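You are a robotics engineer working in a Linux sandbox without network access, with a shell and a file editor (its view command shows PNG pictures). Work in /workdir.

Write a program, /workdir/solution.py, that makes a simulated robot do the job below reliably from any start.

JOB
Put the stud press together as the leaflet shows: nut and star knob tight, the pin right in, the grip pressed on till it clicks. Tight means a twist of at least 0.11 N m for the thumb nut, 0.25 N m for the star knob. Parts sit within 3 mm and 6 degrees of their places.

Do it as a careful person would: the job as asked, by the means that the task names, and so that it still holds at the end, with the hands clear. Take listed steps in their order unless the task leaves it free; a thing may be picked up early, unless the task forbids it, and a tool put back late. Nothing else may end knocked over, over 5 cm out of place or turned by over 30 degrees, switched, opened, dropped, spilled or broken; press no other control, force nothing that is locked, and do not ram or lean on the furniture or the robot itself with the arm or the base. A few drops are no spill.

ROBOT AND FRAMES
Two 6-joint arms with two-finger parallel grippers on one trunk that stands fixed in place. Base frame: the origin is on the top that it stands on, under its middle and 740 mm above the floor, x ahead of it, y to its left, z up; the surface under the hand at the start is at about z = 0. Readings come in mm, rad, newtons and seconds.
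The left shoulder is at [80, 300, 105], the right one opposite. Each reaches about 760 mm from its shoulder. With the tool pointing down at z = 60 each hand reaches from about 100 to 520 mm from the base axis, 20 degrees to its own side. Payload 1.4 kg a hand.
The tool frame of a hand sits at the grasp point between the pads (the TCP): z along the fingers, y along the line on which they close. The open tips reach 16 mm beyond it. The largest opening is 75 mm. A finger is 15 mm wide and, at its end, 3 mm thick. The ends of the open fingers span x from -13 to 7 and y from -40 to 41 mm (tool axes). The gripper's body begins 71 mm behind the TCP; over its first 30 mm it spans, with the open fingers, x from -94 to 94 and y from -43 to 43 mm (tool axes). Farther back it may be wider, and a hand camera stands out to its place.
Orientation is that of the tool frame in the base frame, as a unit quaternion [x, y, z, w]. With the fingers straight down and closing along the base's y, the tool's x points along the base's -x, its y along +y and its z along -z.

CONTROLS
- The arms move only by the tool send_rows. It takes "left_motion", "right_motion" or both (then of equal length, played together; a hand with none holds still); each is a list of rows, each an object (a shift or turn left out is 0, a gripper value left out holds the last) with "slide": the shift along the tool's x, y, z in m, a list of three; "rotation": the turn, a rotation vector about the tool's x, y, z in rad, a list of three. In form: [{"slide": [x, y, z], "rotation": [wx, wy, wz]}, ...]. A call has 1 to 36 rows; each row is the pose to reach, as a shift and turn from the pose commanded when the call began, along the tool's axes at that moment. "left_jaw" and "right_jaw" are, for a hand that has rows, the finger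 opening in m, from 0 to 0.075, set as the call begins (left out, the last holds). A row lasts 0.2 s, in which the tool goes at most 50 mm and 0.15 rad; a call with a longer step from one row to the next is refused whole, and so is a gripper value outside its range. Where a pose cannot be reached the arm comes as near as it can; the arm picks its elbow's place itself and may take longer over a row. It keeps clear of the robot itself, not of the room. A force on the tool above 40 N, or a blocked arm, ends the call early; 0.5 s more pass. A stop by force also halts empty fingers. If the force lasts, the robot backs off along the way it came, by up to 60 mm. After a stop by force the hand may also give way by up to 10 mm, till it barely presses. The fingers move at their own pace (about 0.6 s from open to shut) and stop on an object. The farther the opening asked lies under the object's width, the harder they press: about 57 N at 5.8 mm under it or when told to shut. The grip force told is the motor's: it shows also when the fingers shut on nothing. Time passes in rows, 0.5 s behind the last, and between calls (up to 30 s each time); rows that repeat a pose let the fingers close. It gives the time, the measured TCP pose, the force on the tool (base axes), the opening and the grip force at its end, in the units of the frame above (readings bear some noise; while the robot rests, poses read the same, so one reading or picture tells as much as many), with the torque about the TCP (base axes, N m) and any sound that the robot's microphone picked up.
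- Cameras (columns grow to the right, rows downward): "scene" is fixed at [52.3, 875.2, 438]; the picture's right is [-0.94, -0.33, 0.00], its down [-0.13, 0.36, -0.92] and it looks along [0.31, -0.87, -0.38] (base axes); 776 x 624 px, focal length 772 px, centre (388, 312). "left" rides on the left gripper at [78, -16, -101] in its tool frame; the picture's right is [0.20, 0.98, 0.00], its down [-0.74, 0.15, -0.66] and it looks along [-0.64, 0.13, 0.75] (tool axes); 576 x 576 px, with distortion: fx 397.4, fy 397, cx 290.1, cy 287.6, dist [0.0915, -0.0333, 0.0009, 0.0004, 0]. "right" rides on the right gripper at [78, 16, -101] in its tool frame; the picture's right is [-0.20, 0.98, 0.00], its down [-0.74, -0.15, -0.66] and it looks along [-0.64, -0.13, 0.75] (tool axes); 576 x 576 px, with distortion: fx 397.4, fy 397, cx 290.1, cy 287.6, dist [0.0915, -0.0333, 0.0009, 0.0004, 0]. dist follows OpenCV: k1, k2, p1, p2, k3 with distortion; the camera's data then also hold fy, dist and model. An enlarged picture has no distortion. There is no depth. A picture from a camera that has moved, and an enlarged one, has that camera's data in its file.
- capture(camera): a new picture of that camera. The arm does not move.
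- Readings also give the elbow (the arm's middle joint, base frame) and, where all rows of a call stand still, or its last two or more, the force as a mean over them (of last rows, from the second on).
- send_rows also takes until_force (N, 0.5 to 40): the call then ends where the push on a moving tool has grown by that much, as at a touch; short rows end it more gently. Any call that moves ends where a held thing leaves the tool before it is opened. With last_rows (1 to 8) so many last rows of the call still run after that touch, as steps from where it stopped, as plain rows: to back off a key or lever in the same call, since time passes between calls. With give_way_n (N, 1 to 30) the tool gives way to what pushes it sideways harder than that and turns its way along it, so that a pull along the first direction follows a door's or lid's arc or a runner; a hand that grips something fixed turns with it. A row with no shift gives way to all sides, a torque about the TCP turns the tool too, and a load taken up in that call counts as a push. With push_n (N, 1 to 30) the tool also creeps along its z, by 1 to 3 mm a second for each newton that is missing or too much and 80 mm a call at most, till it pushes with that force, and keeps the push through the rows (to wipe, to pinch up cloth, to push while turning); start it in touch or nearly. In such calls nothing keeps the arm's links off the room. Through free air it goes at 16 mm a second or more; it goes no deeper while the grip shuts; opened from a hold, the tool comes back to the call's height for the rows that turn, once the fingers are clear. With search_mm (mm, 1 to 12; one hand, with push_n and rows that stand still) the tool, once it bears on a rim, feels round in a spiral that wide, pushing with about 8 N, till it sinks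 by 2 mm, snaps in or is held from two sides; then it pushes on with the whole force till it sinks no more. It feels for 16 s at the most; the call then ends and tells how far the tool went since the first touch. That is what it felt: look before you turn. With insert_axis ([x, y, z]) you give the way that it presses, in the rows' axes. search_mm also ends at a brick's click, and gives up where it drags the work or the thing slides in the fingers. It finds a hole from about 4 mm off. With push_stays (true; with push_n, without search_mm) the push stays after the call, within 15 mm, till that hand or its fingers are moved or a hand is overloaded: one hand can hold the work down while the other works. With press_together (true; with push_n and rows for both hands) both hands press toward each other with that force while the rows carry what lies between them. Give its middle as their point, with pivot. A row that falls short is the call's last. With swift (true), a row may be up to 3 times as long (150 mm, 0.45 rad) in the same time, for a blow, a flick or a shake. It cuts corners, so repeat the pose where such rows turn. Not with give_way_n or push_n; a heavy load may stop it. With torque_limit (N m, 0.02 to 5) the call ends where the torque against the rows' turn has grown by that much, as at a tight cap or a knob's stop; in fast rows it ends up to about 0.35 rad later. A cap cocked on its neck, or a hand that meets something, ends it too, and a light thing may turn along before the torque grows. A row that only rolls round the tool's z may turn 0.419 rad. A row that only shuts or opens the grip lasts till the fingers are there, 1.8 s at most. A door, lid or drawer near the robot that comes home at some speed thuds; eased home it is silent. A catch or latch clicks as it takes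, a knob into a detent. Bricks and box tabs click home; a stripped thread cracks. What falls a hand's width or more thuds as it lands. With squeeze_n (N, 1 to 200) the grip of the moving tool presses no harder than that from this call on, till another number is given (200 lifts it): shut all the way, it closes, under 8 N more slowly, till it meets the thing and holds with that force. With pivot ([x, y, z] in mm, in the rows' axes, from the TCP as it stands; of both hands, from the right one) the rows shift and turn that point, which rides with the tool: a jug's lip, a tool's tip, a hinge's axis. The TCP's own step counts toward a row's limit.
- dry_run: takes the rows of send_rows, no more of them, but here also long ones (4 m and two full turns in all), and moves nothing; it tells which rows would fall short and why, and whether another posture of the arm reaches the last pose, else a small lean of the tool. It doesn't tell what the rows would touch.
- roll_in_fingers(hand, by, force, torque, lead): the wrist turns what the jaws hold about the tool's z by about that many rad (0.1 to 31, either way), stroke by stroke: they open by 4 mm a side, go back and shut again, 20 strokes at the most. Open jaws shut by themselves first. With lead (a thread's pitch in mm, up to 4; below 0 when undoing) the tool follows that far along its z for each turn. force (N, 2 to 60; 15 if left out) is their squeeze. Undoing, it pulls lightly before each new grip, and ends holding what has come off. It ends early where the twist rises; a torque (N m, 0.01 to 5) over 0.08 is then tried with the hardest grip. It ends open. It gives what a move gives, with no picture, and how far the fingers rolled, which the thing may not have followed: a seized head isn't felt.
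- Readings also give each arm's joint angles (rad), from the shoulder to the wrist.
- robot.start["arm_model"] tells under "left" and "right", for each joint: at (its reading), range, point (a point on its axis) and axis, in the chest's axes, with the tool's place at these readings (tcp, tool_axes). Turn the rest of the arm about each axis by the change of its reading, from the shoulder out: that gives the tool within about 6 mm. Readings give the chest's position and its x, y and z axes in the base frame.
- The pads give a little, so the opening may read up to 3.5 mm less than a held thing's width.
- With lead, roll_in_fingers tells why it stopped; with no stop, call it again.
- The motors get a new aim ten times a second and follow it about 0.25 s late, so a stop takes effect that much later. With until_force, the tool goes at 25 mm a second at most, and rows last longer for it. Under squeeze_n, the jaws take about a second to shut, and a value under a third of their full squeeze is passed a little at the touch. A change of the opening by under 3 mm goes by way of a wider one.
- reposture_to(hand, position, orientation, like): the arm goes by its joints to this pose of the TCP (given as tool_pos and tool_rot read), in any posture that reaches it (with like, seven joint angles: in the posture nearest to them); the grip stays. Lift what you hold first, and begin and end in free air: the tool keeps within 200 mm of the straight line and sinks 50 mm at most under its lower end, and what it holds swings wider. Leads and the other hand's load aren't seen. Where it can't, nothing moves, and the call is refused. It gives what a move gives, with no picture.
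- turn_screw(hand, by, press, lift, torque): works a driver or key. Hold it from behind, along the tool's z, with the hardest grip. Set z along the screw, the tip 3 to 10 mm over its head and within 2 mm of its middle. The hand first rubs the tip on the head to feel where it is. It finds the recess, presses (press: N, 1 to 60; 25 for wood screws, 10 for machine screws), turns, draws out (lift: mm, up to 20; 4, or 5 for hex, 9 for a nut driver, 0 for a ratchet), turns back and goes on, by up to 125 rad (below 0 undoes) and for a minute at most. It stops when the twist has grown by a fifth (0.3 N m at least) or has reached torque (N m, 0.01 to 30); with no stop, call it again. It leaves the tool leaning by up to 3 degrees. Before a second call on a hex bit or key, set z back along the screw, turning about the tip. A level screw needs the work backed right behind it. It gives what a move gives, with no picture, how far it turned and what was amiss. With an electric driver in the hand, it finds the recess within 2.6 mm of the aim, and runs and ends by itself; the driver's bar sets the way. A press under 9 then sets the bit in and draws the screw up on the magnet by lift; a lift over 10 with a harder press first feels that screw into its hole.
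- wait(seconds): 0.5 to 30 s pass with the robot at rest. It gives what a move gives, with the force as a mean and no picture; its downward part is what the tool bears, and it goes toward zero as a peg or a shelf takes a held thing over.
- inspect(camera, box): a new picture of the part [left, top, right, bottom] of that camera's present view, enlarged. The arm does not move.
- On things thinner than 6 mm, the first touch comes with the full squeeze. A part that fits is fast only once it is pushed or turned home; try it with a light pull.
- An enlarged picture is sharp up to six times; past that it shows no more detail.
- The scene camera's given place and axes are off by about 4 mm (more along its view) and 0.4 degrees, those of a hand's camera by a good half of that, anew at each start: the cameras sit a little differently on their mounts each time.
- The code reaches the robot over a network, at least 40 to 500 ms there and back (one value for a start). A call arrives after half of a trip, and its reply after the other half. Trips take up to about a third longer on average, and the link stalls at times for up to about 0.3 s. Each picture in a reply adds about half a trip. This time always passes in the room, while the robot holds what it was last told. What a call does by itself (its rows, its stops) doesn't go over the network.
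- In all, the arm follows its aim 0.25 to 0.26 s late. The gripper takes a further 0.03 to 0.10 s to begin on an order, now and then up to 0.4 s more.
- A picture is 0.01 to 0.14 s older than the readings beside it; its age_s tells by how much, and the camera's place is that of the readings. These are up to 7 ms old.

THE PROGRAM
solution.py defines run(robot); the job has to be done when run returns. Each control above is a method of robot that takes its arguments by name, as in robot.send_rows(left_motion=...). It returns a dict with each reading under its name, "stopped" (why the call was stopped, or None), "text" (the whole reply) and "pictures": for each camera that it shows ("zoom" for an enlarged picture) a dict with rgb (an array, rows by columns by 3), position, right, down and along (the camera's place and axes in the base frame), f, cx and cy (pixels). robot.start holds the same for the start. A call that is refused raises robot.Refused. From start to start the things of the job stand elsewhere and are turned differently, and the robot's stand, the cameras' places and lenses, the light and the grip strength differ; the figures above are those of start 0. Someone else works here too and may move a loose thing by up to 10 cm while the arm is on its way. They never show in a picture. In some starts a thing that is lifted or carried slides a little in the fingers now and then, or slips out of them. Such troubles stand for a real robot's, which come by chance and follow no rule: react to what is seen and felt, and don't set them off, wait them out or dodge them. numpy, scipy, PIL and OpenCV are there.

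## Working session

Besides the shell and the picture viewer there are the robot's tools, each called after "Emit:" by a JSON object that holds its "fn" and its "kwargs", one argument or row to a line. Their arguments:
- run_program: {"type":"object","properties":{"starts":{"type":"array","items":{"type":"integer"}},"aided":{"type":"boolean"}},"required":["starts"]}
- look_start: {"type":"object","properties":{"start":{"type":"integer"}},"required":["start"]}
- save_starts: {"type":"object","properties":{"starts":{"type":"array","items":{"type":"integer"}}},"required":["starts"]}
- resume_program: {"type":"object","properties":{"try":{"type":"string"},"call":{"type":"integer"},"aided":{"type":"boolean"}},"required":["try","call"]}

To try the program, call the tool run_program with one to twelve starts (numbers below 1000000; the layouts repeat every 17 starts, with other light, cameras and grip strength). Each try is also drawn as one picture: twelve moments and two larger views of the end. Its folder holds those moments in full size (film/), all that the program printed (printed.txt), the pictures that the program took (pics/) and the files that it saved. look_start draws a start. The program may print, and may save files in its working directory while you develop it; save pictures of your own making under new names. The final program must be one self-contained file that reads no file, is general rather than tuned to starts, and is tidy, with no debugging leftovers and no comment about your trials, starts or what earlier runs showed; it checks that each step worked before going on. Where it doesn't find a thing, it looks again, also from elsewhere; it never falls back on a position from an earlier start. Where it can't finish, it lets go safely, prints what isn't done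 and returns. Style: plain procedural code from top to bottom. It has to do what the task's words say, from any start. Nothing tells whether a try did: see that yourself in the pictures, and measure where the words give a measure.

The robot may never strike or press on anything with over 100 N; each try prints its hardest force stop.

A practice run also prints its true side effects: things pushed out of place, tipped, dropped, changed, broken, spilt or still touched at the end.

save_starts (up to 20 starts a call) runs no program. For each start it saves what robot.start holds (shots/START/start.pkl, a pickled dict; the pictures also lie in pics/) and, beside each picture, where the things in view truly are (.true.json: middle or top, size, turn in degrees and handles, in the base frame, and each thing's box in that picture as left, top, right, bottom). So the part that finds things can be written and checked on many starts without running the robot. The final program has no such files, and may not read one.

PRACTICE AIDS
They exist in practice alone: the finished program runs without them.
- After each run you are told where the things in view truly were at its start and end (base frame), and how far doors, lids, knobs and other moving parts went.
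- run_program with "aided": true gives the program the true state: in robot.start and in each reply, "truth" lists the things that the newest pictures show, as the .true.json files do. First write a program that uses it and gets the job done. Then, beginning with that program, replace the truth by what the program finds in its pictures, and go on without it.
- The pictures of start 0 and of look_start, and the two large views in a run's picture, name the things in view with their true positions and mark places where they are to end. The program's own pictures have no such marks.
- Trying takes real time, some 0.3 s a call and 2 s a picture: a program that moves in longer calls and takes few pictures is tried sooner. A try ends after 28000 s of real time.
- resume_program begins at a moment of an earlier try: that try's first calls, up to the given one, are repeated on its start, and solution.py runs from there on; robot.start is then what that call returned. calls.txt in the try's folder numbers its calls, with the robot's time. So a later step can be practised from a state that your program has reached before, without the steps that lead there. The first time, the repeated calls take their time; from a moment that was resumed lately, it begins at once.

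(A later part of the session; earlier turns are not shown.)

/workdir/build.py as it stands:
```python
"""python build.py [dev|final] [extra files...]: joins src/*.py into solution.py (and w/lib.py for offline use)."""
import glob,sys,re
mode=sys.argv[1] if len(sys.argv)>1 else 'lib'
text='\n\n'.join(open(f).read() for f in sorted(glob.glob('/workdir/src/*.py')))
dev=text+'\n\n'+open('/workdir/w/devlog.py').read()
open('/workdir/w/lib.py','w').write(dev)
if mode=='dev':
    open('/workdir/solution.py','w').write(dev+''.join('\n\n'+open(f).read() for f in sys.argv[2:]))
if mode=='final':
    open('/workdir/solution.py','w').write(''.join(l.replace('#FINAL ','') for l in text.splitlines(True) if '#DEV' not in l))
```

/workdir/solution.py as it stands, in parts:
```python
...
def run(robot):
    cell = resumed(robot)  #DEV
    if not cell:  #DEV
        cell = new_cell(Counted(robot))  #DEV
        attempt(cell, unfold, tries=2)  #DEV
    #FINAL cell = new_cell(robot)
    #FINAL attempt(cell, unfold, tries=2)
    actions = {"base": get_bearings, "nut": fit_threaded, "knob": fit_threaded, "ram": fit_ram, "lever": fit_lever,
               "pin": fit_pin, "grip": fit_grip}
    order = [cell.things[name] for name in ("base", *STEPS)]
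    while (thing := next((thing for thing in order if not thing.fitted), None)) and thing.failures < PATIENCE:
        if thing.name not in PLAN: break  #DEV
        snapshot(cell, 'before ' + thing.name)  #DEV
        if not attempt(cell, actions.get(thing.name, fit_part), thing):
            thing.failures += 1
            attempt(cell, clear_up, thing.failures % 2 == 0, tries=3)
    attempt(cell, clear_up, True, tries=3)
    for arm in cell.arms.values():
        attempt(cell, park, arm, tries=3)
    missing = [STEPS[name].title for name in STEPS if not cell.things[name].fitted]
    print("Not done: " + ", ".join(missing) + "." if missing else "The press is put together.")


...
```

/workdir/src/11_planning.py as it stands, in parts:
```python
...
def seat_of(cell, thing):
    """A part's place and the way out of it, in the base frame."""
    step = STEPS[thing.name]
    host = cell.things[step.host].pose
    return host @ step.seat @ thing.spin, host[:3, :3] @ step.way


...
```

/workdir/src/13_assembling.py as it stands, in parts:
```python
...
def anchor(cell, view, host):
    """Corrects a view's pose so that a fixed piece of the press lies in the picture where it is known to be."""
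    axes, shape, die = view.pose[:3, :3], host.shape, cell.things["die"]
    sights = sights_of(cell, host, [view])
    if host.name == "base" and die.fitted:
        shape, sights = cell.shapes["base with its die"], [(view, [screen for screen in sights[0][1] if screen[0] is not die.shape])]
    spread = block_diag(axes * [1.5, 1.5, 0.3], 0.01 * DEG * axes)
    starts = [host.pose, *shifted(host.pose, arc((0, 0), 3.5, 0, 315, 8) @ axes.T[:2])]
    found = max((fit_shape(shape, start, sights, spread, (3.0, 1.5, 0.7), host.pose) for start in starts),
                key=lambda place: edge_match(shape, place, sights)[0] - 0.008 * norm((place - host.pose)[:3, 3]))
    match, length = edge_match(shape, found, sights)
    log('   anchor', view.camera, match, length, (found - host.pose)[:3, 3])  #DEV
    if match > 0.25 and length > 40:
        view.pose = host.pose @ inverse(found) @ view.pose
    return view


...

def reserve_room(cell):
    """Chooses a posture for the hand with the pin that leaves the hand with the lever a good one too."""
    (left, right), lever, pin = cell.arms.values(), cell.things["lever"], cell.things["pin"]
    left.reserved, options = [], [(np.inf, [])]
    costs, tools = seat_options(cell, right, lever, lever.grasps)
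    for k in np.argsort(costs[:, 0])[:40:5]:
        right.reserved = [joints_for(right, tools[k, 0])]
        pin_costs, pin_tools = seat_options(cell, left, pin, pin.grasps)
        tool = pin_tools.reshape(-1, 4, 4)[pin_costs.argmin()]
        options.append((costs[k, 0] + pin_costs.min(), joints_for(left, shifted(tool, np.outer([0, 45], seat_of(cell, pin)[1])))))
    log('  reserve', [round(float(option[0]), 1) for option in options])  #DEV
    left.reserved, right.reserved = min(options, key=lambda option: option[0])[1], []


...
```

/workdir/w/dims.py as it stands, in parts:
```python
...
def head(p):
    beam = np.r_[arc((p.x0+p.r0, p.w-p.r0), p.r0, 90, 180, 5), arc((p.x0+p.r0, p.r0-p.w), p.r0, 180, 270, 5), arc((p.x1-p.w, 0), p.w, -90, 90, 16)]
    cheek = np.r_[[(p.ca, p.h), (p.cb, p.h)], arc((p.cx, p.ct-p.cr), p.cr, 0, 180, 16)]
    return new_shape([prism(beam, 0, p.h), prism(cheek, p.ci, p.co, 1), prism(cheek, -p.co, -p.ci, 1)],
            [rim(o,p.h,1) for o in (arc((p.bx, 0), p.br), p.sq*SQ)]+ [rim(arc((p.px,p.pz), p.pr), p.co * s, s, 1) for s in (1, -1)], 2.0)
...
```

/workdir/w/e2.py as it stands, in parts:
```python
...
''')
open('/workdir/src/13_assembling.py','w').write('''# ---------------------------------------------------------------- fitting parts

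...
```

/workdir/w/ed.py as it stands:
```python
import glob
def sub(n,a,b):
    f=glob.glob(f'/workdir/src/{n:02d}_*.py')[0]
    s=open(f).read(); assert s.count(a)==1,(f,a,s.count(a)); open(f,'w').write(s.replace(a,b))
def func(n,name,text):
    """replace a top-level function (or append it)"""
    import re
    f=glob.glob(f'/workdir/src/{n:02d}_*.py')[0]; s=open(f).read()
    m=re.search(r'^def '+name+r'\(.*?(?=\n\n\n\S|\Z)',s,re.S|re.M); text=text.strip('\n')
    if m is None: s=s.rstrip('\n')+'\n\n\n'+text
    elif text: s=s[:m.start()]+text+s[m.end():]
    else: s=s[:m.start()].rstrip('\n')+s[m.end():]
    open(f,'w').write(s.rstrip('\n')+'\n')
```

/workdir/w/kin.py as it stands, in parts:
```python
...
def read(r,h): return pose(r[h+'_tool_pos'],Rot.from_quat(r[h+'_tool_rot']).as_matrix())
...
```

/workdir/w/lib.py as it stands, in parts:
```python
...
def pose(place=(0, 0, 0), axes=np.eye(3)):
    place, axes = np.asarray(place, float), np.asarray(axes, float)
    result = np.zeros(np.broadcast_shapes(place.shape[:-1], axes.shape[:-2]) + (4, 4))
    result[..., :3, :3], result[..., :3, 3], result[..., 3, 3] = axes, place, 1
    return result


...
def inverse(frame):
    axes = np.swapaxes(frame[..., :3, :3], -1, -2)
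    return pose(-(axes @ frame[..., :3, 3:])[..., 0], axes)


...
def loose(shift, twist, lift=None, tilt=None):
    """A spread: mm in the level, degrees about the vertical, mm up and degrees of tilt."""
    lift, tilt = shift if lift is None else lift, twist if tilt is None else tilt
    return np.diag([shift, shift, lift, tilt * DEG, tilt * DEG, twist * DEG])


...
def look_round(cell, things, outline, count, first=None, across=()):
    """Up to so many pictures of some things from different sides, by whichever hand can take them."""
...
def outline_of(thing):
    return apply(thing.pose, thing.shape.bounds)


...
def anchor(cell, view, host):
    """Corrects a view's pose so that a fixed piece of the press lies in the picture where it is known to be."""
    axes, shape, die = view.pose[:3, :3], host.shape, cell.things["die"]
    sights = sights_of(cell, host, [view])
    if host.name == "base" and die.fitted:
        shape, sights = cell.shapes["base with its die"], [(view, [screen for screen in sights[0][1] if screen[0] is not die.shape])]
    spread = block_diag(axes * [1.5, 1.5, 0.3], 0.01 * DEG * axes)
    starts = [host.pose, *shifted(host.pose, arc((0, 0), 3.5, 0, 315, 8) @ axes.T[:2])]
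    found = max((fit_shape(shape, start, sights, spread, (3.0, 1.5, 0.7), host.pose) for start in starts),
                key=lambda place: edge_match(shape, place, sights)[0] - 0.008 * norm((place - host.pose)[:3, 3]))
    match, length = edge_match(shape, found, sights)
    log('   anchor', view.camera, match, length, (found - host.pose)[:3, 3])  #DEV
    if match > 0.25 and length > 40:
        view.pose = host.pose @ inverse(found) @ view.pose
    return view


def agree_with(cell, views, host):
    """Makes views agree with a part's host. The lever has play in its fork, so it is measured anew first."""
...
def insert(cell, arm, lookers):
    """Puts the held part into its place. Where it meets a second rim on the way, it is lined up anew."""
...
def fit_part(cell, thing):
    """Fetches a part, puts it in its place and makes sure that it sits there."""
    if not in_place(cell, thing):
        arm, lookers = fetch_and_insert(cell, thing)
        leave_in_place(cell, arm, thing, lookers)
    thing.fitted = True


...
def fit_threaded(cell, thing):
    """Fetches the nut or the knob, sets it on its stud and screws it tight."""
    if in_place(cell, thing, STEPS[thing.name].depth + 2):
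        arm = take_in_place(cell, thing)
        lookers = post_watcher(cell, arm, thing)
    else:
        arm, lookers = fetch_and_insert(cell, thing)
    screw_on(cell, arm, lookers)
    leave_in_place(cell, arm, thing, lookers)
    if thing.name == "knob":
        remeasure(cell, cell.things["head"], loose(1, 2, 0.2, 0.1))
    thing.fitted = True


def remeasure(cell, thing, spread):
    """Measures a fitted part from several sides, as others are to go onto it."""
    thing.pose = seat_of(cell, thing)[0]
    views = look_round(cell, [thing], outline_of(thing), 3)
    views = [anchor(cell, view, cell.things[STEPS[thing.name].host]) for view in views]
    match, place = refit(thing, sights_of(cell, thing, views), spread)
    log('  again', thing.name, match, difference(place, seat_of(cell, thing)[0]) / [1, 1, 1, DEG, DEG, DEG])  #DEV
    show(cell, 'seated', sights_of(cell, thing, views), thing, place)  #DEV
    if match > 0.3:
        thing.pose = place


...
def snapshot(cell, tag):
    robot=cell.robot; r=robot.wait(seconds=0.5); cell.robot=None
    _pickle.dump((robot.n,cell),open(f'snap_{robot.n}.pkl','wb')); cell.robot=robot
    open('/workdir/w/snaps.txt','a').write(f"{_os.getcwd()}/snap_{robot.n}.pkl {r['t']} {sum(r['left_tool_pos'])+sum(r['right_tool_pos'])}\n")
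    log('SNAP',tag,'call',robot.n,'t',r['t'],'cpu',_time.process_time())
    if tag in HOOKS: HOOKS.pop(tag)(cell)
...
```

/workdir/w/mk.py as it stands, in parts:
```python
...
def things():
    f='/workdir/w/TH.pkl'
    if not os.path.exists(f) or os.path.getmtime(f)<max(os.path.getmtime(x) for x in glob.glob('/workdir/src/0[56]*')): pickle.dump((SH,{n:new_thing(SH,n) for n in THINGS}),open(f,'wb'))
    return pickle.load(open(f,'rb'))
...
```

Emit:
{"fn": "run_program", "kwargs": {
  "starts": [77,78,79,80,81,82,83,84]
}}

```text
start 77: the program ran to its end; ended at 2065 s after 892 calls; force stops 0; side effects: none; picture: runs/026_start77/film.png
truly, at the start (base frame, mm): lower die middle [404.0, 212.0, 37.0], turned -102.0 degrees; edge guide middle [205.0, -61.0, 10.0], turned 83.0 degrees; press head middle [466.0, -262.0, 48.0], turned -114.0 degrees; return spring middle [427.0, -90.0, 13.0], turned 139.0 degrees; press ram middle [394.0, 168.0, 58.0], turned -102.0 degrees; press lever middle [200.0, -239.0, 16.0], turned -19.0 degrees; pivot pin middle [246.0, 98.0, 22.0], turned 115.0 degrees; thumb nut middle [245.0, 163.0, 12.0], turned 74.0 degrees; star knob middle [193.0, 13.0, 13.0], turned -165.0 degrees; lever grip middle [258.0, -249.0, 23.0], turned -19.0 degrees; parts block middle [394.0, 168.0, 18.0], turned -102.0 degrees; letter s type middle [375.0, 433.0, 24.0], turned -90.0 degrees; type stick middle [375.0, 475.0, 9.0], turned -90.0 degrees; lever rest middle [229.0, -239.0, 9.0], turned -109.0 degrees; press leaflet middle [629.0, -80.0, 133.0], turned -90.0 degrees
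truly, at the end (base frame, mm): lower die middle [350.0, -98.0, 25.0], turned 151.0 degrees; edge guide middle [350.0, -55.0, 34.0], turned -91.0 degrees; press head middle [351.0, -52.0, 153.0], turned -89.0 degrees; return spring middle [351.0, -98.0, 158.0], turned 92.0 degrees; press ram middle [351.0, -97.0, 125.0], turned -63.0 degrees; press lever middle [351.0, -136.0, 197.0], turned -89.0 degrees; pivot pin middle [347.0, -62.0, 189.0], turned 91.0 degrees; thumb nut middle [350.0, -53.0, 40.0], turned 60.0 degrees; star knob middle [351.0, -11.0, 158.0], turned -49.0 degrees; lever grip middle [351.0, -219.0, 210.0], turned -8.0 degrees; lever rest middle [229.0, -239.0, 9.0], turned -109.0 degrees; letter s type middle [375.0, 433.0, 24.0], turned -90.0 degrees; parts block middle [395.0, 168.0, 18.0], turned -102.0 degrees; type stick middle [375.0, 475.0, 9.0], turned -90.0 degrees
The press is put together.

start 78: the program ran to its end; ended at 2555 s after 1015 calls; force stops 0; side effects: none; picture: runs/026_start78/film.png
truly, at the start (base frame, mm): lower die middle [320.0, 197.0, 37.0], turned -90.0 degrees; edge guide middle [230.0, 235.0, 10.0], turned -60.0 degrees; press head middle [394.0, -39.0, 48.0], turned -96.0 degrees; return spring middle [341.0, -185.0, 13.0], turned 162.0 degrees; press ram middle [320.0, 152.0, 58.0], turned -90.0 degrees; press lever middle [190.0, -269.0, 16.0], turned -2.0 degrees; pivot pin middle [455.0, 203.0, 22.0], turned -83.0 degrees; thumb nut middle [106.0, -16.0, 12.0], turned 100.0 degrees; star knob middle [190.0, -41.0, 13.0], turned -98.0 degrees; lever grip middle [247.0, -261.0, 23.0], turned -2.0 degrees; parts block middle [320.0, 152.0, 18.0], turned -90.0 degrees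; lever rest middle [217.0, -260.0, 9.0], turned -92.0 degrees; type stick middle [325.0, 475.0, 9.0], turned -90.0 degrees; press leaflet middle [567.0, -132.0, 133.0], turned -86.0 degrees; letter l type middle [230.0, 475.0, 24.0], turned -90.0 degrees; type stick middle [230.0, 475.0, 9.0], turned -90.0 degrees
truly, at the end (base frame, mm): lower die middle [300.0, -98.0, 25.0], turned 118.0 degrees; edge guide middle [299.0, -56.0, 34.0], turned -91.0 degrees; press head middle [300.0, -52.0, 153.0], turned -90.0 degrees; return spring middle [300.0, -98.0, 158.0], turned 139.0 degrees; press ram middle [299.0, -97.0, 125.0], turned -84.0 degrees; press lever middle [299.0, -136.0, 198.0], turned -90.0 degrees; pivot pin middle [295.0, -62.0, 190.0], turned 90.0 degrees; thumb nut middle [300.0, -53.0, 40.0], turned -93.0 degrees; star knob middle [302.0, -10.0, 157.0], turned -14.0 degrees; lever grip middle [299.0, -218.0, 211.0], turned -7.0 degrees; lever rest middle [216.0, -260.0, 9.0], turned -91.0 degrees; parts block middle [320.0, 151.0, 18.0], turned -90.0 degrees; press leaflet middle [567.0, -132.0, 133.0], turned -86.0 degrees
Trouble: the nut is no longer where it was
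The press is put together.

start 79: the program ran to its end; ended at 2265 s after 925 calls; force stops 0; side effects: none; picture: runs/026_start79/film.png
truly, at the start (base frame, mm): lower die middle [366.0, 229.0, 37.0], turned -83.0 degrees; edge guide middle [444.0, -77.0, 10.0], turned -88.0 degrees; press head middle [433.0, -272.0, 48.0], turned 130.0 degrees; return spring middle [108.0, 101.0, 13.0], turned -20.0 degrees; press ram middle [371.0, 185.0, 58.0], turned -83.0 degrees; press lever middle [168.0, -151.0, 16.0], turned -13.0 degrees; pivot pin middle [403.0, 71.0, 22.0], turned 44.0 degrees; thumb nut middle [317.0, 78.0, 12.0], turned 84.0 degrees; star knob middle [215.0, 33.0, 13.0], turned -146.0 degrees; lever grip middle [226.0, -156.0, 23.0], turned -13.0 degrees; parts block middle [371.0, 185.0, 18.0], turned -83.0 degrees; letter s type middle [375.0, 433.0, 24.0], turned -90.0 degrees; figure four type middle [375.0, 475.0, 24.0], turned 90.0 degrees; type stick middle [375.0, 475.0, 9.0], turned -90.0 degrees; letter l type middle [280.0, 475.0, 24.0], turned -90.0 degrees; type stick middle [280.0, 475.0, 9.0], turned -90.0 degrees
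truly, at the end (base frame, mm): lower die middle [350.0, -98.0, 25.0], turned -40.0 degrees; edge guide middle [349.0, -56.0, 34.0], turned -91.0 degrees; press head middle [350.0, -52.0, 153.0], turned -90.0 degrees; return spring middle [350.0, -98.0, 158.0], turned -106.0 degrees; press ram middle [350.0, -97.0, 125.0], turned -66.0 degrees; press lever middle [351.0, -136.0, 197.0], turned -89.0 degrees; pivot pin middle [346.0, -62.0, 189.0], turned -90.0 degrees; thumb nut middle [350.0, -53.0, 40.0], turned 147.0 degrees; star knob middle [351.0, -11.0, 158.0], turned -46.0 degrees; lever grip middle [351.0, -219.0, 210.0], turned -8.0 degrees; lever rest middle [195.0, -148.0, 9.0], turned -103.0 degrees; letter l type middle [280.0, 475.0, 24.0], turned -90.0 degrees; parts block middle [371.0, 185.0, 18.0], turned -83.0 degrees; type stick middle [280.0, 475.0, 9.0], turned -90.0 degrees; letter s type middle [375.0, 433.0, 24.0], turned -90.0 degrees; letter z type middle [280.0, 517.0, 24.0], turned -90.0 degrees
The press is put together.

start 80: the program ran to its end; ended at 2520 s after 967 calls; force stops 0; side effects: none; picture: runs/026_start80/film.png
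truly, at the start (base frame, mm): lower die middle [286.0, 119.0, 37.0], turned -63.0 degrees; edge guide middle [448.0, 52.0, 10.0], turned 31.0 degrees; press head middle [437.0, -218.0, 48.0], turned 159.0 degrees; return spring middle [334.0, -283.0, 13.0], turned -42.0 degrees; press ram middle [306.0, 79.0, 58.0], turned -63.0 degrees; press lever middle [217.0, -329.0, 16.0], turned 36.0 degrees; pivot pin middle [326.0, 39.0, 28.0], turned -63.0 degrees; thumb nut middle [106.0, -73.0, 12.0], turned -53.0 degrees; star knob middle [260.0, -111.0, 13.0], turned 151.0 degrees; lever grip middle [257.0, -287.0, 23.0], turned 36.0 degrees; letter s type middle [375.0, 383.0, 24.0], turned -90.0 degrees; figure four type middle [375.0, 425.0, 24.0], turned 90.0 degrees; type stick middle [375.0, 425.0, 9.0], turned -90.0 degrees; lever rest middle [233.0, -305.0, 9.0], turned -54.0 degrees; parts block middle [306.0, 79.0, 18.0], turned -63.0 degrees; press leaflet middle [629.0, -130.0, 133.0], turned -90.0 degrees
truly, at the end (base frame, mm): lower die middle [350.0, -148.0, 25.0], turned -143.0 degrees; edge guide middle [350.0, -106.0, 34.0], turned -89.0 degrees; press head middle [350.0, -102.0, 153.0], turned -90.0 degrees; return spring middle [350.0, -148.0, 158.0], turned 64.0 degrees; press ram middle [350.0, -147.0, 125.0], turned -88.0 degrees; press lever middle [351.0, -186.0, 197.0], turned -88.0 degrees; pivot pin middle [345.0, -112.0, 190.0], turned 90.0 degrees; thumb nut middle [350.0, -103.0, 40.0], turned -93.0 degrees; star knob middle [349.0, -61.0, 158.0], turned -126.0 degrees; lever grip middle [353.0, -269.0, 210.0], turned 1.0 degrees; lever rest middle [233.0, -306.0, 9.0], turned -53.0 degrees; letter s type middle [375.0, 383.0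, 24.0], turned -90.0 degrees; type stick middle [375.0, 425.0, 9.0], turned -90.0 degrees; parts block middle [306.0, 79.0, 18.0], turned -64.0 degrees
The press is put together.

start 81: the program ran to its end; ended at 2154 s after 885 calls; force stops 0; side effects: none; picture: runs/026_start81/film.png
truly, at the start (base frame, mm): lower die middle [377.0, 140.0, 37.0], turned -88.0 degrees; edge guide middle [217.0, 290.0, 10.0], turned 2.0 degrees; press head middle [138.0, -62.0, 48.0], turned 11.0 degrees; return spring middle [266.0, -177.0, 13.0], turned -131.0 degrees; press ram middle [379.0, 95.0, 58.0], turned -88.0 degrees; press lever middle [187.0, -301.0, 16.0], turned 30.0 degrees; star knob middle [162.0, 42.0, 13.0], turned 1.0 degrees; lever grip middle [232.0, -264.0, 23.0], turned 30.0 degrees; letter s type middle [275.0, 433.0, 24.0], turned -90.0 degrees; lever rest middle [206.0, -279.0, 9.0], turned -60.0 degrees; parts block middle [379.0, 95.0, 18.0], turned -88.0 degrees; figure four type middle [275.0, 475.0, 24.0], turned 90.0 degrees; type stick middle [275.0, 475.0, 9.0], turned -90.0 degrees; press leaflet middle [531.0, -66.0, 133.0], turned -90.0 degrees; letter t type middle [275.0, 517.0, 24.0], turned -90.0 degrees; letter l type middle [180.0, 475.0, 24.0], turned -90.0 degrees
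truly, at the end (base frame, mm): press head middle [250.0, -52.0, 153.0], turned -90.0 degrees; return spring middle [250.0, -98.0, 158.0], turned -156.0 degrees; press ram middle [249.0, -97.0, 125.0], turned -131.0 degrees; press lever middle [248.0, -136.0, 198.0], turned -90.0 degrees; pivot pin middle [245.0, -61.0, 190.0], turned 89.0 degrees; thumb nut middle [250.0, -53.0, 40.0], turned 38.0 degrees; star knob middle [251.0, -8.0, 157.0], turned 60.0 degrees; lever grip middle [245.0, -218.0, 211.0], turned -4.0 degrees; lever rest middle [205.0, -280.0, 9.0], turned -60.0 degrees; letter s type middle [275.0, 433.0, 24.0], turned -90.0 degrees; letter l type middle [180.0, 475.0, 24.0], turned -90.0 degrees; figure four type middle [275.0, 475.0, 24.0], turned 90.0 degrees; type stick middle [180.0, 475.0, 9.0], turned -90.0 degrees; type stick middle [275.0, 475.0, 9.0], turned -90.0 degrees; letter z type middle [180.0, 517.0, 24.0], turned -90.0 degrees; letter t type middle [275.0, 517.0, 24.0], turned -90.0 degrees
The press is put together.

start 82: the program ran to its end; ended at 2301 s after 937 calls; force stops 0; side effects: none; picture: runs/026_start82/film.png
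truly, at the start (base frame, mm): lower die middle [270.0, 163.0, 37.0], turned -84.0 degrees; edge guide middle [273.0, -175.0, 10.0], turned 2.0 degrees; press head middle [449.0, -277.0, 48.0], turned 149.0 degrees; return spring middle [455.0, -191.0, 13.0], turned -113.0 degrees; press ram middle [275.0, 118.0, 58.0], turned -84.0 degrees; press lever middle [180.0, -281.0, 16.0], turned 11.0 degrees; pivot pin middle [369.0, 46.0, 22.0], turned 149.0 degrees; thumb nut middle [116.0, 95.0, 12.0], turned -30.0 degrees; star knob middle [155.0, 38.0, 13.0], turned 149.0 degrees; lever grip middle [235.0, -260.0, 23.0], turned 11.0 degrees; letter s type middle [375.0, 433.0, 24.0], turned -90.0 degrees; type stick middle [375.0, 475.0, 9.0], turned -90.0 degrees; lever rest middle [206.0, -266.0, 9.0], turned -79.0 degrees; parts block middle [275.0, 118.0, 18.0], turned -84.0 degrees; press leaflet middle [629.0, -80.0, 133.0], turned -90.0 degrees; sample label middle [440.0, 690.0, 1.0], turned -87.0 degrees
truly, at the end (base frame, mm): lower die middle [350.0, -98.0, 25.0], turned 51.0 degrees; edge guide middle [350.0, -54.0, 34.0], turned -90.0 degrees; press head middle [350.0, -52.0, 153.0], turned -90.0 degrees; return spring middle [350.0, -98.0, 158.0], turned -133.0 degrees; press ram middle [350.0, -98.0, 125.0], turned -108.0 degrees; press lever middle [350.0, -136.0, 197.0], turned -90.0 degrees; pivot pin middle [346.0, -62.0, 190.0], turned 90.0 degrees; thumb nut middle [350.0, -53.0, 40.0], turned -32.0 degrees; star knob middle [349.0, -11.0, 158.0], turned -126.0 degrees; lever grip middle [350.0, -219.0, 210.0], turned -8.0 degrees; lever rest middle [206.0, -266.0, 9.0], turned -79.0 degrees; parts block middle [275.0, 117.0, 18.0],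 turned -84.0 degrees; letter s type middle [375.0, 433.0, 24.0], turned -90.0 degrees; figure four type middle [375.0, 475.0, 24.0], turned 90.0 degrees; type stick middle [375.0, 475.0, 9.0], turned -90.0 degrees; letter t type middle [375.0, 517.0, 24.0], turned -90.0 degrees
The press is put together.

start 83: the program ran to its end; ended at 2412 s after 1028 calls; force stops 0; side effects: none; picture: runs/026_start83/film.png
truly, at the start (base frame, mm): lower die middle [271.0, 187.0, 37.0], turned -60.0 degrees; edge guide middle [424.0, -139.0, 10.0], turned -148.0 degrees; press head middle [201.0, -163.0, 48.0], turned 92.0 degrees; return spring middle [534.0, 136.0, 13.0], turned 109.0 degrees; press ram middle [293.0, 148.0, 58.0], turned -60.0 degrees; press lever middle [343.0, -271.0, 16.0], turned 3.0 degrees; pivot pin middle [442.0, 9.0, 22.0], turned 71.0 degrees; thumb nut middle [173.0, 58.0, 12.0], turned 19.0 degrees; star knob middle [270.0, -112.0, 13.0], turned -21.0 degrees; lever grip middle [400.0, -258.0, 23.0], turned 3.0 degrees; lever rest middle [370.0, -260.0, 9.0], turned -87.0 degrees; letter s type middle [375.0, 433.0, 24.0], turned -90.0 degrees; parts block middle [293.0, 148.0, 18.0], turned -60.0 degrees; type stick middle [375.0, 475.0, 9.0], turned -90.0 degrees; letter l type middle [280.0, 475.0, 24.0], turned -90.0 degrees; type stick middle [280.0, 475.0, 9.0], turned -90.0 degrees
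truly, at the end (base frame, mm): lower die middle [350.0, -98.0, 25.0], turned -38.0 degrees; edge guide middle [350.0, -56.0, 34.0], turned -93.0 degrees; press head middle [350.0, -52.0, 153.0], turned -90.0 degrees; return spring middle [350.0, -98.0, 158.0], turned -7.0 degrees; press ram middle [349.0, -97.0, 125.0], turned -43.0 degrees; press lever middle [350.0, -136.0, 198.0], turned -89.0 degrees; pivot pin middle [345.0, -62.0, 190.0], turned 90.0 degrees; thumb nut middle [350.0, -53.0, 40.0], turned 43.0 degrees; star knob middle [352.0, -10.0, 157.0], turned -13.0 degrees; lever grip middle [350.0, -218.0, 211.0], turned 1.0 degrees; lever rest middle [372.0, -259.0, 9.0], turned -88.0 degrees; parts block middle [293.0, 148.0, 18.0], turned -60.0 degrees; letter s type middle [375.0, 433.0, 24.0], turned -90.0 degrees; figure four type middle [375.0, 475.0, 24.0], turned 90.0 degrees; type stick middle [375.0, 475.0, 9.0], turned -90.0 degrees; letter t type middle [375.0, 517.0, 24.0], turned -90.0 degrees
Trouble: the knob is not on its thread
The press is put together.

start 84: the program ran to its end; ended at 2169 s after 915 calls; force stops 0; side effects: none; picture: runs/026_start84/film.png
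truly, at the start (base frame, mm): lower die middle [416.0, 309.0, 37.0], turned -93.0 degrees; press head middle [96.0, -90.0, 48.0], turned 65.0 degrees; return spring middle [124.0, 37.0, 13.0], turned -125.0 degrees; press ram middle [414.0, 264.0, 58.0], turned -93.0 degrees; press lever middle [376.0, -129.0, 16.0], turned -37.0 degrees; pivot pin middle [436.0, 140.0, 22.0], turned 104.0 degrees; thumb nut middle [250.0, 306.0, 12.0], turned 75.0 degrees; star knob middle [217.0, 16.0, 13.0], turned -157.0 degrees; lever grip middle [428.0, -156.0, 23.0], turned -37.0 degrees; parts block middle [414.0, 264.0, 18.0], turned -93.0 degrees; lever rest middle [404.0, -138.0, 9.0], turned -127.0 degrees; letter s type middle [375.0, 533.0, 24.0], turned -90.0 degrees; press leaflet middle [591.0, -58.0, 133.0], turned -91.0 degrees; type stick middle [375.0, 575.0, 9.0], turned -90.0 degrees
truly, at the end (base frame, mm): lower die middle [350.0, 2.0, 25.0], turned 50.0 degrees; edge guide middle [351.0, 44.0, 34.0], turned -91.0 degrees; press head middle [350.0, 48.0, 153.0], turned -90.0 degrees; return spring middle [350.0, 2.0, 158.0], turned -165.0 degrees; press ram middle [350.0, 3.0, 125.0], turned -60.0 degrees; press lever middle [349.0, -36.0, 197.0], turned -90.0 degrees; pivot pin middle [346.0, 38.0, 189.0], turned 90.0 degrees; thumb nut middle [350.0, 47.0, 40.0], turned -106.0 degrees; star knob middle [351.0, 89.0, 158.0], turned -47.0 degrees; lever grip middle [348.0, -119.0, 210.0], turned -1.0 degrees; parts block middle [413.0, 262.0, 18.0], turned -93.0 degrees; lever rest middle [404.0, -138.0, 9.0], turned -127.0 degrees; letter s type middle [375.0, 533.0, 24.0], turned -90.0 degrees; letter l type middle [280.0, 575.0, 24.0], turned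 -90.0 degrees; type stick middle [280.0, 575.0, 9.0], turned -90.0 degrees; figure four type middle [375.0, 575.0, 24.0], turned 90.0 degrees
Trouble: the head does not sit right
The press is put together.
```

```bash
cd /workdir && for s in 77 78 79 80 81 82 83 84; do echo == $s; grep -a 'straight\| led' runs/026_start$s/log.txt | cut -c1-150; done; X='settle' W=150 w/L 026_start81 'SNAP grip on' 'zzzz' | head -40;  grep -a 'close base' runs/02[56]*/log.txt | cut -c5-160
```

```text
== 77
[1841]   straight 1.07 0.86 [] right 1.61
== 78
[2072]   straight -0.32 -7.05 [0.0] left 0.87
[2087]    led [ 0.98 -2.29  1.95]
[2144]   straight -0.32 -0.64 [] left 0.87
== 79
[1915]   straight 0.06 0.93 [] right 1.37
== 80
[2017]   straight 0.00 -1.72 [0.0] right 1.61
[2028]    led [-1.04  0.13  0.1 ]
[2083]   straight -0.15 -2.53 [0.0] right 1.59
[2098]    led [1.52 0.3  0.53]
== 81
[1854]   straight -0.12 -0.66 [] left 1.48
== 82
[1884]   straight -0.48 -6.71 [0.0] right 1.59
[1899]    led [-0.82 -0.7   1.15]
[1964]   straight -0.04 4.81 [0.0] right 1.61
[1978]    led [-0.53 -0.1  -0.72]
== 83
[1924]   straight -0.52 -4.07 [0.0] right 1.29
[1936]    led [-0.82 -0.76  0.  ]
[1993]   straight -0.44 -1.20 [] right 1.31
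== 84
[1873]   straight 0.30 -1.26 [] right 0.47
[1786] SNAP grip on call 857 t 2064.10 cpu 277.89
[1799] lever 0.84 [-0.25 0.18 -0.17 0.25 0.06 -0.15]
[1799] anchor left 0.87 390.57 [-0.39 0.14 0.79]
[1800] anchor left 0.84 373.21 [0.06 0.23 0.13]
[1801] pressed 0.83 [-0.77 0.37 0.32] True
[1818] anchor right 0.66 371.16 [0.88 0.2 -2.44]
[1818] anchor right 0.73 491.25 [0.65 0.12 -0.98]
[1819] pressed 0.79 [-0.18 0.66 0.67] True
[1836] anchor right 0.62 267.09 [0.83 0.6 -1.59]
[1837] anchor right 0.78 243.13 [0.47 0.4 -1.75]
[1839] anchor right 0.61 327.26 [0.32 0.76 -1.77]
[1841] again head 0.72 [-0.29 0.34 1.17 -0.07 -0.17 -0.12]
[1852] anchor right 0.87 69.11 [-0.51 0.46 -1.47]
[1852] anchor right 0.64 358.09 [0.6 -0.77 -1.87]
[1852] anchor right 0.79 112.98 [-0.89 1.3 -3.41]
[1854] again lever 0.69 [1.17 1.12 0.94 4.26 -2.18 0.09]
[1854] straight -0.12 -0.66 [] left 1.48
/025_start69/log.txt:[230]  close base 4 match 0.47 0.00 [-0.49  0.57 -1.98  0.18  0.08  0.04] [347.74 138.94  -1.54]
/025_start70/log.txt:[232]  close base 4 match 0.55 0.00 [ 0.11 -0.29  0.13 -0.06 -0.02 -0.15] [340.23  39.18   0.53]
/025_start71/log.txt:[245]  close base 4 match 0.43 0.00 [-0.67 -1.36  0.16 -0.09  0.05  0.69] [297.47 -61.41   0.32]
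/025_start72/log.txt:[228]  close base 4 match 0.44 0.00 [-0.05  0.32  1.17 -0.15 -0.04  0.13] [286.54  89.91   1.46]
/025_start73/log.txt:[224]  close base 4 match 0.49 0.00 [ 1.06 -0.69 -0.31  0.03  0.04 -0.01] [346.24  35.77   0.2 ]
/025_start74/log.txt:[242]  close base 4 match 0.44 0.00 [ 0.39 -0.18 -1.08 -0.06  0.12 -0.25] [243.04 -14.61  -0.55]
/025_start75/log.txt:[243]  close base 4 match 0.46 0.00 [-0.16 -0.06  1.82  0.06 -0.16  0.16] [339.85 -11.39   2.08]
/025_start76/log.txt:[235]  close base 4 match 0.60 0.00 [ 0.9   0.71 -1.19  0.09  0.09 -0.27] [290.17 140.81  -0.71]
/026_start77/log.txt:[277]  close base 4 match 0.54 0.00 [-0.4  -0.21  0.28 -0.03 -0.03  0.03] [349.36  -9.66   0.51]
/026_start78/log.txt:[282]  close base 4 match 0.56 0.00 [ 0.25 -0.22 -0.12 -0.06 -0.05 -0.11] [294.26 -10.19   0.12]
/026_start79/log.txt:[272]  close base 4 match 0.46 0.00 [-0.8  -0.74  0.05 -0.05 -0.03  0.2 ] [342.    -4.44   0.27]
/026_start80/log.txt:[279]  close base 4 match 0.58 0.00 [-1.07  0.2   1.1   0.07  0.02  0.08] [344.07 -62.35   1.14]
/026_start81/log.txt:[288]  close base 4 match 0.57 0.00 [ 0.23  0.29  1.04  0.01  0.01 -0.02] [248.95  -6.13   1.48]
/026_start82/log.txt:[300]  close base 4 match 0.53 0.00 [-1.37 -0.74 -0.31 -0.11  0.03  0.09] [345.14  -6.72  -0.06]
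/026_start83/log.txt:[272]  close base 4 match 0.41 0.00 [-1.98 -0.77  0.19  0.13 -0.05  0.27] [345.37 -10.07   0.23]
/026_start84/log.txt:[230]  close base 4 match 0.52 0.00 [ 0.2  -0.3   0.13  0.03 -0.16 -0.  ] [346.55  89.13   0.24]
```

```bash
cd /workdir && grep -a -B22 -A6 TROUBLE runs/026_start83/log.txt | grep -av 'settle\|pic' | cut -c1-140; grep -a -B26 -A16 TROUBLE runs/026_start84/log.txt | grep -av 'settle\|pic' | cut -c1-140
```

```text
[940]    turn 9 3.21 twist 0.01 [-1.4   2.03  0.07] 36.70 22.50 [-0.38  0.09  0.08  0.19  1.31  1.14]
[947]    turn 10 2.77 twist 0.03 [0.87 1.51 1.26] 36.20 28.50 [-0.36 -0.08  0.69 -0.6   1.19  0.65]
[955]    turn 11 2.34 twist 0.06 [0.71 1.02 0.64] 36.20 28.20 [-0.43 -0.29  0.91 -0.26  1.14  0.63]
[959]    anchor left 0.83 29.33 [ 0.24 -0.23  2.12]
[959]    anchor right 0.85 20.63 [ 1.39 -1.32  1.75]
[960]   seated knob match 0.59 [2.01 4.05 0.16] [ 3.57  1.89  2.01 -0.08 -0.18 22.23]
[966]    turn 12 1.57 twist 0.06 [-0.8   1.63 -0.23] 36.70 22.80 [-0.5   0.15  0.3   0.08  1.28  1.  ]
[975]    turn 13 1.14 twist 0.08 [-1.57  2.42 -0.02] 35.40 28.70 [-0.44  0.25 -0.1   0.03  1.1   1.27]
[983]    turn 14 0.71 twist 0.04 [0.93 0.76 1.24] 36.70 28.40 [-0.48  0.16  0.03  0.29  0.99  0.81]
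[986]    anchor left 0.79 20.37 [ 0.19 -0.2   2.1 ]
[987]    anchor right 0.88 17.89 [ 1.34 -1.28  1.75]
[988]   seated knob match 0.62 [0.86 4.01 0.83] [ 3.67  1.63  0.87 -0.04 -0.85 15.01]
[994]    turn 15 0.43 twist 0.07 [-1.79  2.27  0.12] 36.20 22.60 [-0.37  0.26  0.08  0.41  1.67  0.67]
[1001]    turn 16 0.00 twist -0.02 [-0.83  2.15  0.15] 36.20 28.60 [-0.56  0.28 -0.06  0.13  1.15  1.38]
[1007]    turn 17 -0.43 twist 0.09 [-1.96  2.37 -0.06] 36.70 23.30 [-0.53  0.27  0.04  0.09  1.22  1.08]
[1012]    anchor left 0.72 15.54 [0.04 0.32 1.8 ]
[1012]    anchor right 0.70 14.76 [ 1.51 -1.5   1.72]
[1013]   seated knob match 0.63 [-0.42  4.39  1.24] [ 4.02  1.79 -0.41 -0.85 -1.21 79.51]
[1013] TROUBLE the knob is not on its thread
[1017] SNAP before knob call 554 t 1340.60 cpu 128.56
[1030]  close knob 2 match 0.67 0.00 [ -1.63  -0.58   0.4    0.75   1.26 -71.43] [347.52  -9.   145.21]
[720]    line [ 0.36 -0.02  5.57  1.33 -0.5  -0.6 ]
[724]    anchor right 0.00 0.00 [0. 0. 0.]
[724]    anchor left 0.69 199.13 [-0.42  0.31  2.33]
[724]   grasp head 2 match 0.75 [-1.05  0.05 -0.6   0.01 -0.66 -0.13] gap 24.80
[724]    line [ 0.97 -0.29 -1.4  -0.73 -0.17 -0.41]
[728]    anchor right 0.00 0.00 [0. 0. 0.]
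[728]    anchor left 0.70 204.32 [-0.41  0.31  2.38]
[728]   grasp head 2 match 0.77 [ 0.06  0.01 -0.13  0.   -0.04 -0.02] gap 24.80
[728]    line [0.93 0.84 1.3  0.28 0.06 0.06]
[733]    anchor right 0.00 0.00 [0. 0. 0.]
[733]    anchor left 0.71 193.04 [-0.39  0.38  2.36]
[733]   grasp head 2 match 0.73 [-0.1   0.02  0.36 -0.03  0.13 -0.  ] gap 24.80
[733]    line [-0.43 -0.44 -0.93  0.07 -0.34  0.08]
[735]    feed 0 32.23 [ 0.5   0.51 32.23 -0.18  0.02  0.04] [ 1.84  0.84 -3.67]
[736]    feed 0 23.91 [-0.07  0.26 23.91  0.   -0.15  0.13] [ 3.05  1.35 -2.7 ]
[737]    feed 0 16.10 [ 0.25  0.36 16.1   0.   -0.15  0.07] [ 0.5   0.08 -4.62]
[738]    feed 0 8.60 [ 0.24  0.34  8.6   0.   -0.15  0.09] [ 1.67  0.81 -3.53]
[739]    feed 0 0.29 [ 0.37  0.51  0.29  0.   -0.15  0.15] [ 1.63  1.58 -3.36]
[743]    anchor right 0.85 92.57 [-3.54  0.45 -0.36]
[744]    anchor left 0.71 96.76 [ 0.13 -0.26  2.2 ]
[746]   seated head match 0.51 [-2.76  5.44  1.55] [ 4.2  -3.47 -2.75 -1.52 -0.15 -0.27]
[746] TROUBLE the head does not sit right
[748] SNAP before head call 403 t 955.30 cpu 102.88
[758]  close head 2 match 0.61 0.00 [-4.11  3.98  3.15  2.69  0.45  0.45] [346.31  89.73 105.64]
[760] SNAP before knob call 409 t 970.10 cpu 106.00
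[767]  close knob 2 match 0.57 0.00 [ 0.47  0.11  0.46 -0.    0.   -0.25] [214.95  16.4    0.22]
[772]   hover knob left match 0.70 248.94 [-0.33 -0.25 -0.01  0.   -0.   -0.63]
[775]   shut 35.20 of 37 58.20 [-0.29  0.23  0.48  0.04 -0.11 -0.16]
[778]   grasp knob 1 match 0.70 [-0.54 -0.04  0.65  0.01 -0.25 -0.  ] gap 35.20
```

```bash
cd /workdir && cat > /tmp/e.py <<'EOF'
import sys; sys.path.insert(0,'/workdir/w')
from ed import *
sub(13,'''    axes, shape, die = view.pose[:3, :3], host.shape, cell.things["die"]
''','''    axes, shape, die, head = view.pose[:3, :3], host.shape, cell.things["die"], cell.things["head"]
''')
sub(13,'''        view.pose = host.pose @ inverse(found) @ view.pose
    return view
''','''        view.pose = host.pose @ inverse(found) @ view.pose
    elif host.name == "base" and head.fitted and not cell.things["knob"].fitted:
        anchor(cell, view, head)
    return view
''')
sub(13,'''    if thing.name == "knob":
        remeasure(cell, cell.things["head"], loose(1, 2, 0.2, 0.1))
    thing.fitted = True
''','''    thing.fitted = True
''')
sub(13,'''def remeasure(cell, thing, spread):
    """Measures a fitted part from several sides, as others are to go onto it."""
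    thing.pose = seat_of(cell, thing)[0]
    views = look_round(cell, [thing], outline_of(thing), 3)
''','''def fit_knob(cell, knob):
    remeasure(cell, cell.things["head"])
    fit_threaded(cell, knob)


def fit_spring(cell, spring):
    remeasure(cell, cell.things["head"])
    fit_part(cell, spring)


def remeasure(cell, thing):
    """Head and lever have some play. Measures one of them from several sides, first from the press's middle plane."""
    thing.pose, spread = seat_of(cell, thing)[0], loose(1, 2, 0.2, 0.1) if thing.name == "head" else loose(0.5, 3)
    views = look_round(cell, [thing], outline_of(thing), 3, lambda ways: 4 * abs(ways @ thing.pose[:3, 1]) + abs(ways[:, 2] - 0.8))
''')
EOF
python3 /tmp/e.py && grep -n "remeasure" src/*.py && cat src/11_planning.py | sed -n 1,60p
```

```text
src/13_assembling.py:346:    remeasure(cell, cell.things["head"])
src/13_assembling.py:351:    remeasure(cell, cell.things["head"])
src/13_assembling.py:355:def remeasure(cell, thing):
src/13_assembling.py:435:    remeasure(cell, head, loose(1, 2, 0.2, 0.1))
src/13_assembling.py:436:    remeasure(cell, lever, loose(0.5, 3))
src/13_assembling.py:454:    remeasure(cell, cell.things["lever"], loose(0.5, 3))
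# ---------------------------------------------------------------- the steps, and choosing grasps for them

def new_step(title, host, seat, way, depth, hands=HANDS, caught=2.5, short=0.0, push=6.0, twist=0.0, pitch=0.0):
    """A part's place on its host and the way out of it.

    Along that way it first meets the press at depth, counts as caught from there on, and is let go so far short.
    Then come the hardest push and, for a thread, the twist to tighten it with and its pitch.
    """
    return Record(**locals())


STEPS = {
    "die": new_step("the lower die in the base", "base", pose([BORE_X, 0, BED - 10]), Z, 10),
    "guide": new_step("the edge guide on its stud", "base", pose([STUD_X, 0, BED]), Z, 13, caught=1.3),
    "nut": new_step("the thumb nut tight", "base", pose([STUD_X, 0, BED + 4]), Z, 9,
                    caught=7.0, push=3, twist=0.2, pitch=1.0),
    "head": new_step("the head on the column", "base", pose([0, 0, SHOULDER]), Z, 38.5, push=9),
    "knob": new_step("the star knob tight", "base", pose([0, 0, SHOULDER + HEAD_HEIGHT]), Z, 10,
                     caught=8.2, push=3, twist=0.35, pitch=1.25),
    "spring": new_step("the spring over the bore", "head", pose([BORE_X, 0, HEAD_HEIGHT]), Z, 0),
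    "ram": new_step("the ram through the spring", "head", pose([BORE_X, 0, HEAD_HEIGHT - 74]), Z, 100),
    "lever": new_step("the lever in its fork", "head", pose([PIVOT_X, 0, PIVOT_Z]) @ turn(Y, -11.5 * DEG), Z, 24,
                      ["right"], caught=4.0, push=1.5),
    "pin": new_step("the pin right in", "head", pose([PIVOT_X, 17.5, PIVOT_Z]) @ turn(X, np.pi / 2), -Y, 30,
                    ["left"], caught=9.0, short=5.0, push=13),
    "grip": new_step("the grip clicked on", "lever", pose([COLLAR, 0, 0]) @ turn(Y, np.pi / 2), X, 41.7,
                     caught=18.0, push=30),
}
HOVER, BACK = 18.0, 36.0
SPARE, LEAVE = 14.0, 8.0
REGRASP_COST = 3.0


def seat_of(cell, thing):
    """A part's place and the way out of it, in the base frame."""
    step = STEPS[thing.name]
    host = cell.things[step.host].pose
    return host @ step.seat @ thing.spin, host[:3, :3] @ step.way


def off_seat(cell, thing):
    """How far a part is out of its place along the way, how far beside that line, and by what angle it is askew."""
    seat, way = seat_of(cell, thing)
    miss = difference(thing.pose, seat)
    askew = norm(miss[3:]) if len(thing.turns) == 1 else angle_between(thing.pose[:3, 2], seat[:3, 2])
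    return miss[:3] @ way, norm(np.cross(miss[:3], way)), askew


def on_press(cell, thing):
    """Whether a part is in its place or on its way into it."""
    if not thing.handled or not cell.things[STEPS[thing.name].host].fitted:
        return False
    out, beside, askew = off_seat(cell, thing)
    return -20 < out < STEPS[thing.name].depth + 5 and beside < 10 and askew < 0.5


def lift_for(cell, thing):
    """The shift that frees a lying part of the press, its holder or its neighbours."""
    if on_press(cell, thing):
        return seat_of(cell, thing)[1] * (STEPS[thing.name].depth + HOVER - off_seat(cell, thing)[0])
```

```bash
cd /workdir && cat > /tmp/e.py <<'EOF'
import sys; sys.path.insert(0,'/workdir/w')
from ed import *
sub(13,''' and not cell.things["knob"].fitted:''',':')
sub(13,'''    remeasure(cell, head, loose(1, 2, 0.2, 0.1))
    remeasure(cell, lever, loose(0.5, 3))
''','''    remeasure(cell, head)
    remeasure(cell, lever)
''')
sub(13,'''cell.things["lever"], loose(0.5, 3))''','''cell.things["lever"])''')
sub(13,'''    """Corrects a view's pose so that a fixed piece of the press lies in the picture where it is known to be."""
''','''    """Corrects a view's pose so that a fixed piece of the press lies in the picture where it is known to be.

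    The fitted die counts as part of the base, and the fitted head stands in for it where it hides it.
    """
''')
sub(14,'''    actions = {"base": get_bearings, "nut": fit_threaded, "knob": fit_threaded, "ram": fit_ram, "lever": fit_lever,
               "pin": fit_pin, "grip": fit_grip}
''','''    actions = {"base": get_bearings, "nut": fit_threaded, "knob": fit_knob, "spring": fit_spring, "ram": fit_ram,
               "lever": fit_lever, "pin": fit_pin, "grip": fit_grip}
''')
t=open('/workdir/src/13_assembling.py').read()
a=t.index('def fit_knob'); b=t.index('def remeasure'); c=t.index('def reserve_room')
open('/workdir/src/13_assembling.py','w').write(t[:a]+t[b:c]+t[a:b]+t[c:])
EOF
python3 /tmp/e.py && python3 build.py final && wc solution.py && python3 - <<'EOF'
import ast,re
t=open('/workdir/solution.py').read(); tree=ast.parse(t)
names=[n.name for n in tree.body if isinstance(n,ast.FunctionDef)]
for n in tree.body:
    if isinstance(n,ast.Assign):
        names+=[x.id for tt in n.targets for x in ast.walk(tt) if isinstance(x,ast.Name)]
    if isinstance(n,(ast.Import,ast.ImportFrom)): names+=[a.asname or a.name for a in n.names]
print('unused',[n for n in names if len(re.findall(r'\b'+n+r'\b',t))<2]); print('dups',[n for n in set(names) if names.count(n)>1])
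for f in ast.walk(tree):
    if isinstance(f,ast.FunctionDef):
        st={x.id for x in ast.walk(f) if isinstance(x,ast.Name) and isinstance(x.ctx,ast.Store)}|{a.arg for a in f.args.args}
        ld={x.id for x in ast.walk(f) if isinstance(x,ast.Name) and isinstance(x.ctx,ast.Load)}
        if st-ld-{'_'}: print(f.name,st-ld-{'_'})
print(sorted(len(l) for l in t.splitlines())[-12:], sum(len(l)>130 for l in t.splitlines()), sum(len(l)>120 for l in t.splitlines()))
attrs=set(re.findall(r'(\w+)=',t)); print([a for a in attrs if len(re.findall(r'\b'+a+r'\b',t))<2])
EOF
sed -n 1,45p solution.py
```

```text
  2536  16876 132392 solution.py
unused ['run']
dups []
colour_match {'found'}
new_step {'seat', 'push', 'way', 'depth', 'hands', 'twist', 'short', 'pitch', 'caught', 'title', 'host'}
feed_in {'seat'}
[130, 131, 131, 132, 132, 133, 133, 136, 137, 138, 139, 147] 11 65
['return_inverse', 'borderValue', 'borderMode', 'rcond', 'border_value', 'p', 'squeeze_n', 'indexing']
"""Puts the stud press together.

The arms first calibrate themselves against the bench's pattern. Every part is then found by fitting its
shape to the hand cameras' pictures, picked up, measured again in the fingers, fitted and checked.
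Lengths are in mm, angles in rad, poses are 4 x 4 matrices.
"""
from types import SimpleNamespace as Record

import cv2
import numpy as np
from scipy import ndimage
from scipy.linalg import block_diag
from scipy.spatial import ConvexHull, cKDTree
from scipy.spatial.distance import cdist
from scipy.spatial.transform import Rotation

HANDS = ("left", "right")
OTHER = {"left": "right", "right": "left"}
SIDE = {"left": 1.0, "right": -1.0}
X, Y, Z = np.eye(3)
DEG = np.pi / 180
RANDOM = np.random.default_rng(0)


class Trouble(Exception):
    """Something did not go as planned; the step is then begun anew."""


# ---------------------------------------------------------------- geometry

def norm(v):
    return np.sqrt(np.sum(np.square(v), axis=-1))


def unit(v):
    return np.asarray(v, float) / np.maximum(norm(v), 1e-12)[..., None]


def rot(vector):
    """Rotation matrices from rotation vectors."""
    return Rotation.from_rotvec(np.reshape(vector, (-1, 3))).as_matrix().reshape(*np.shape(vector), 3)


def rotvec(matrix):
    return Rotation.from_matrix(matrix[..., :3, :3]).as_rotvec()
```

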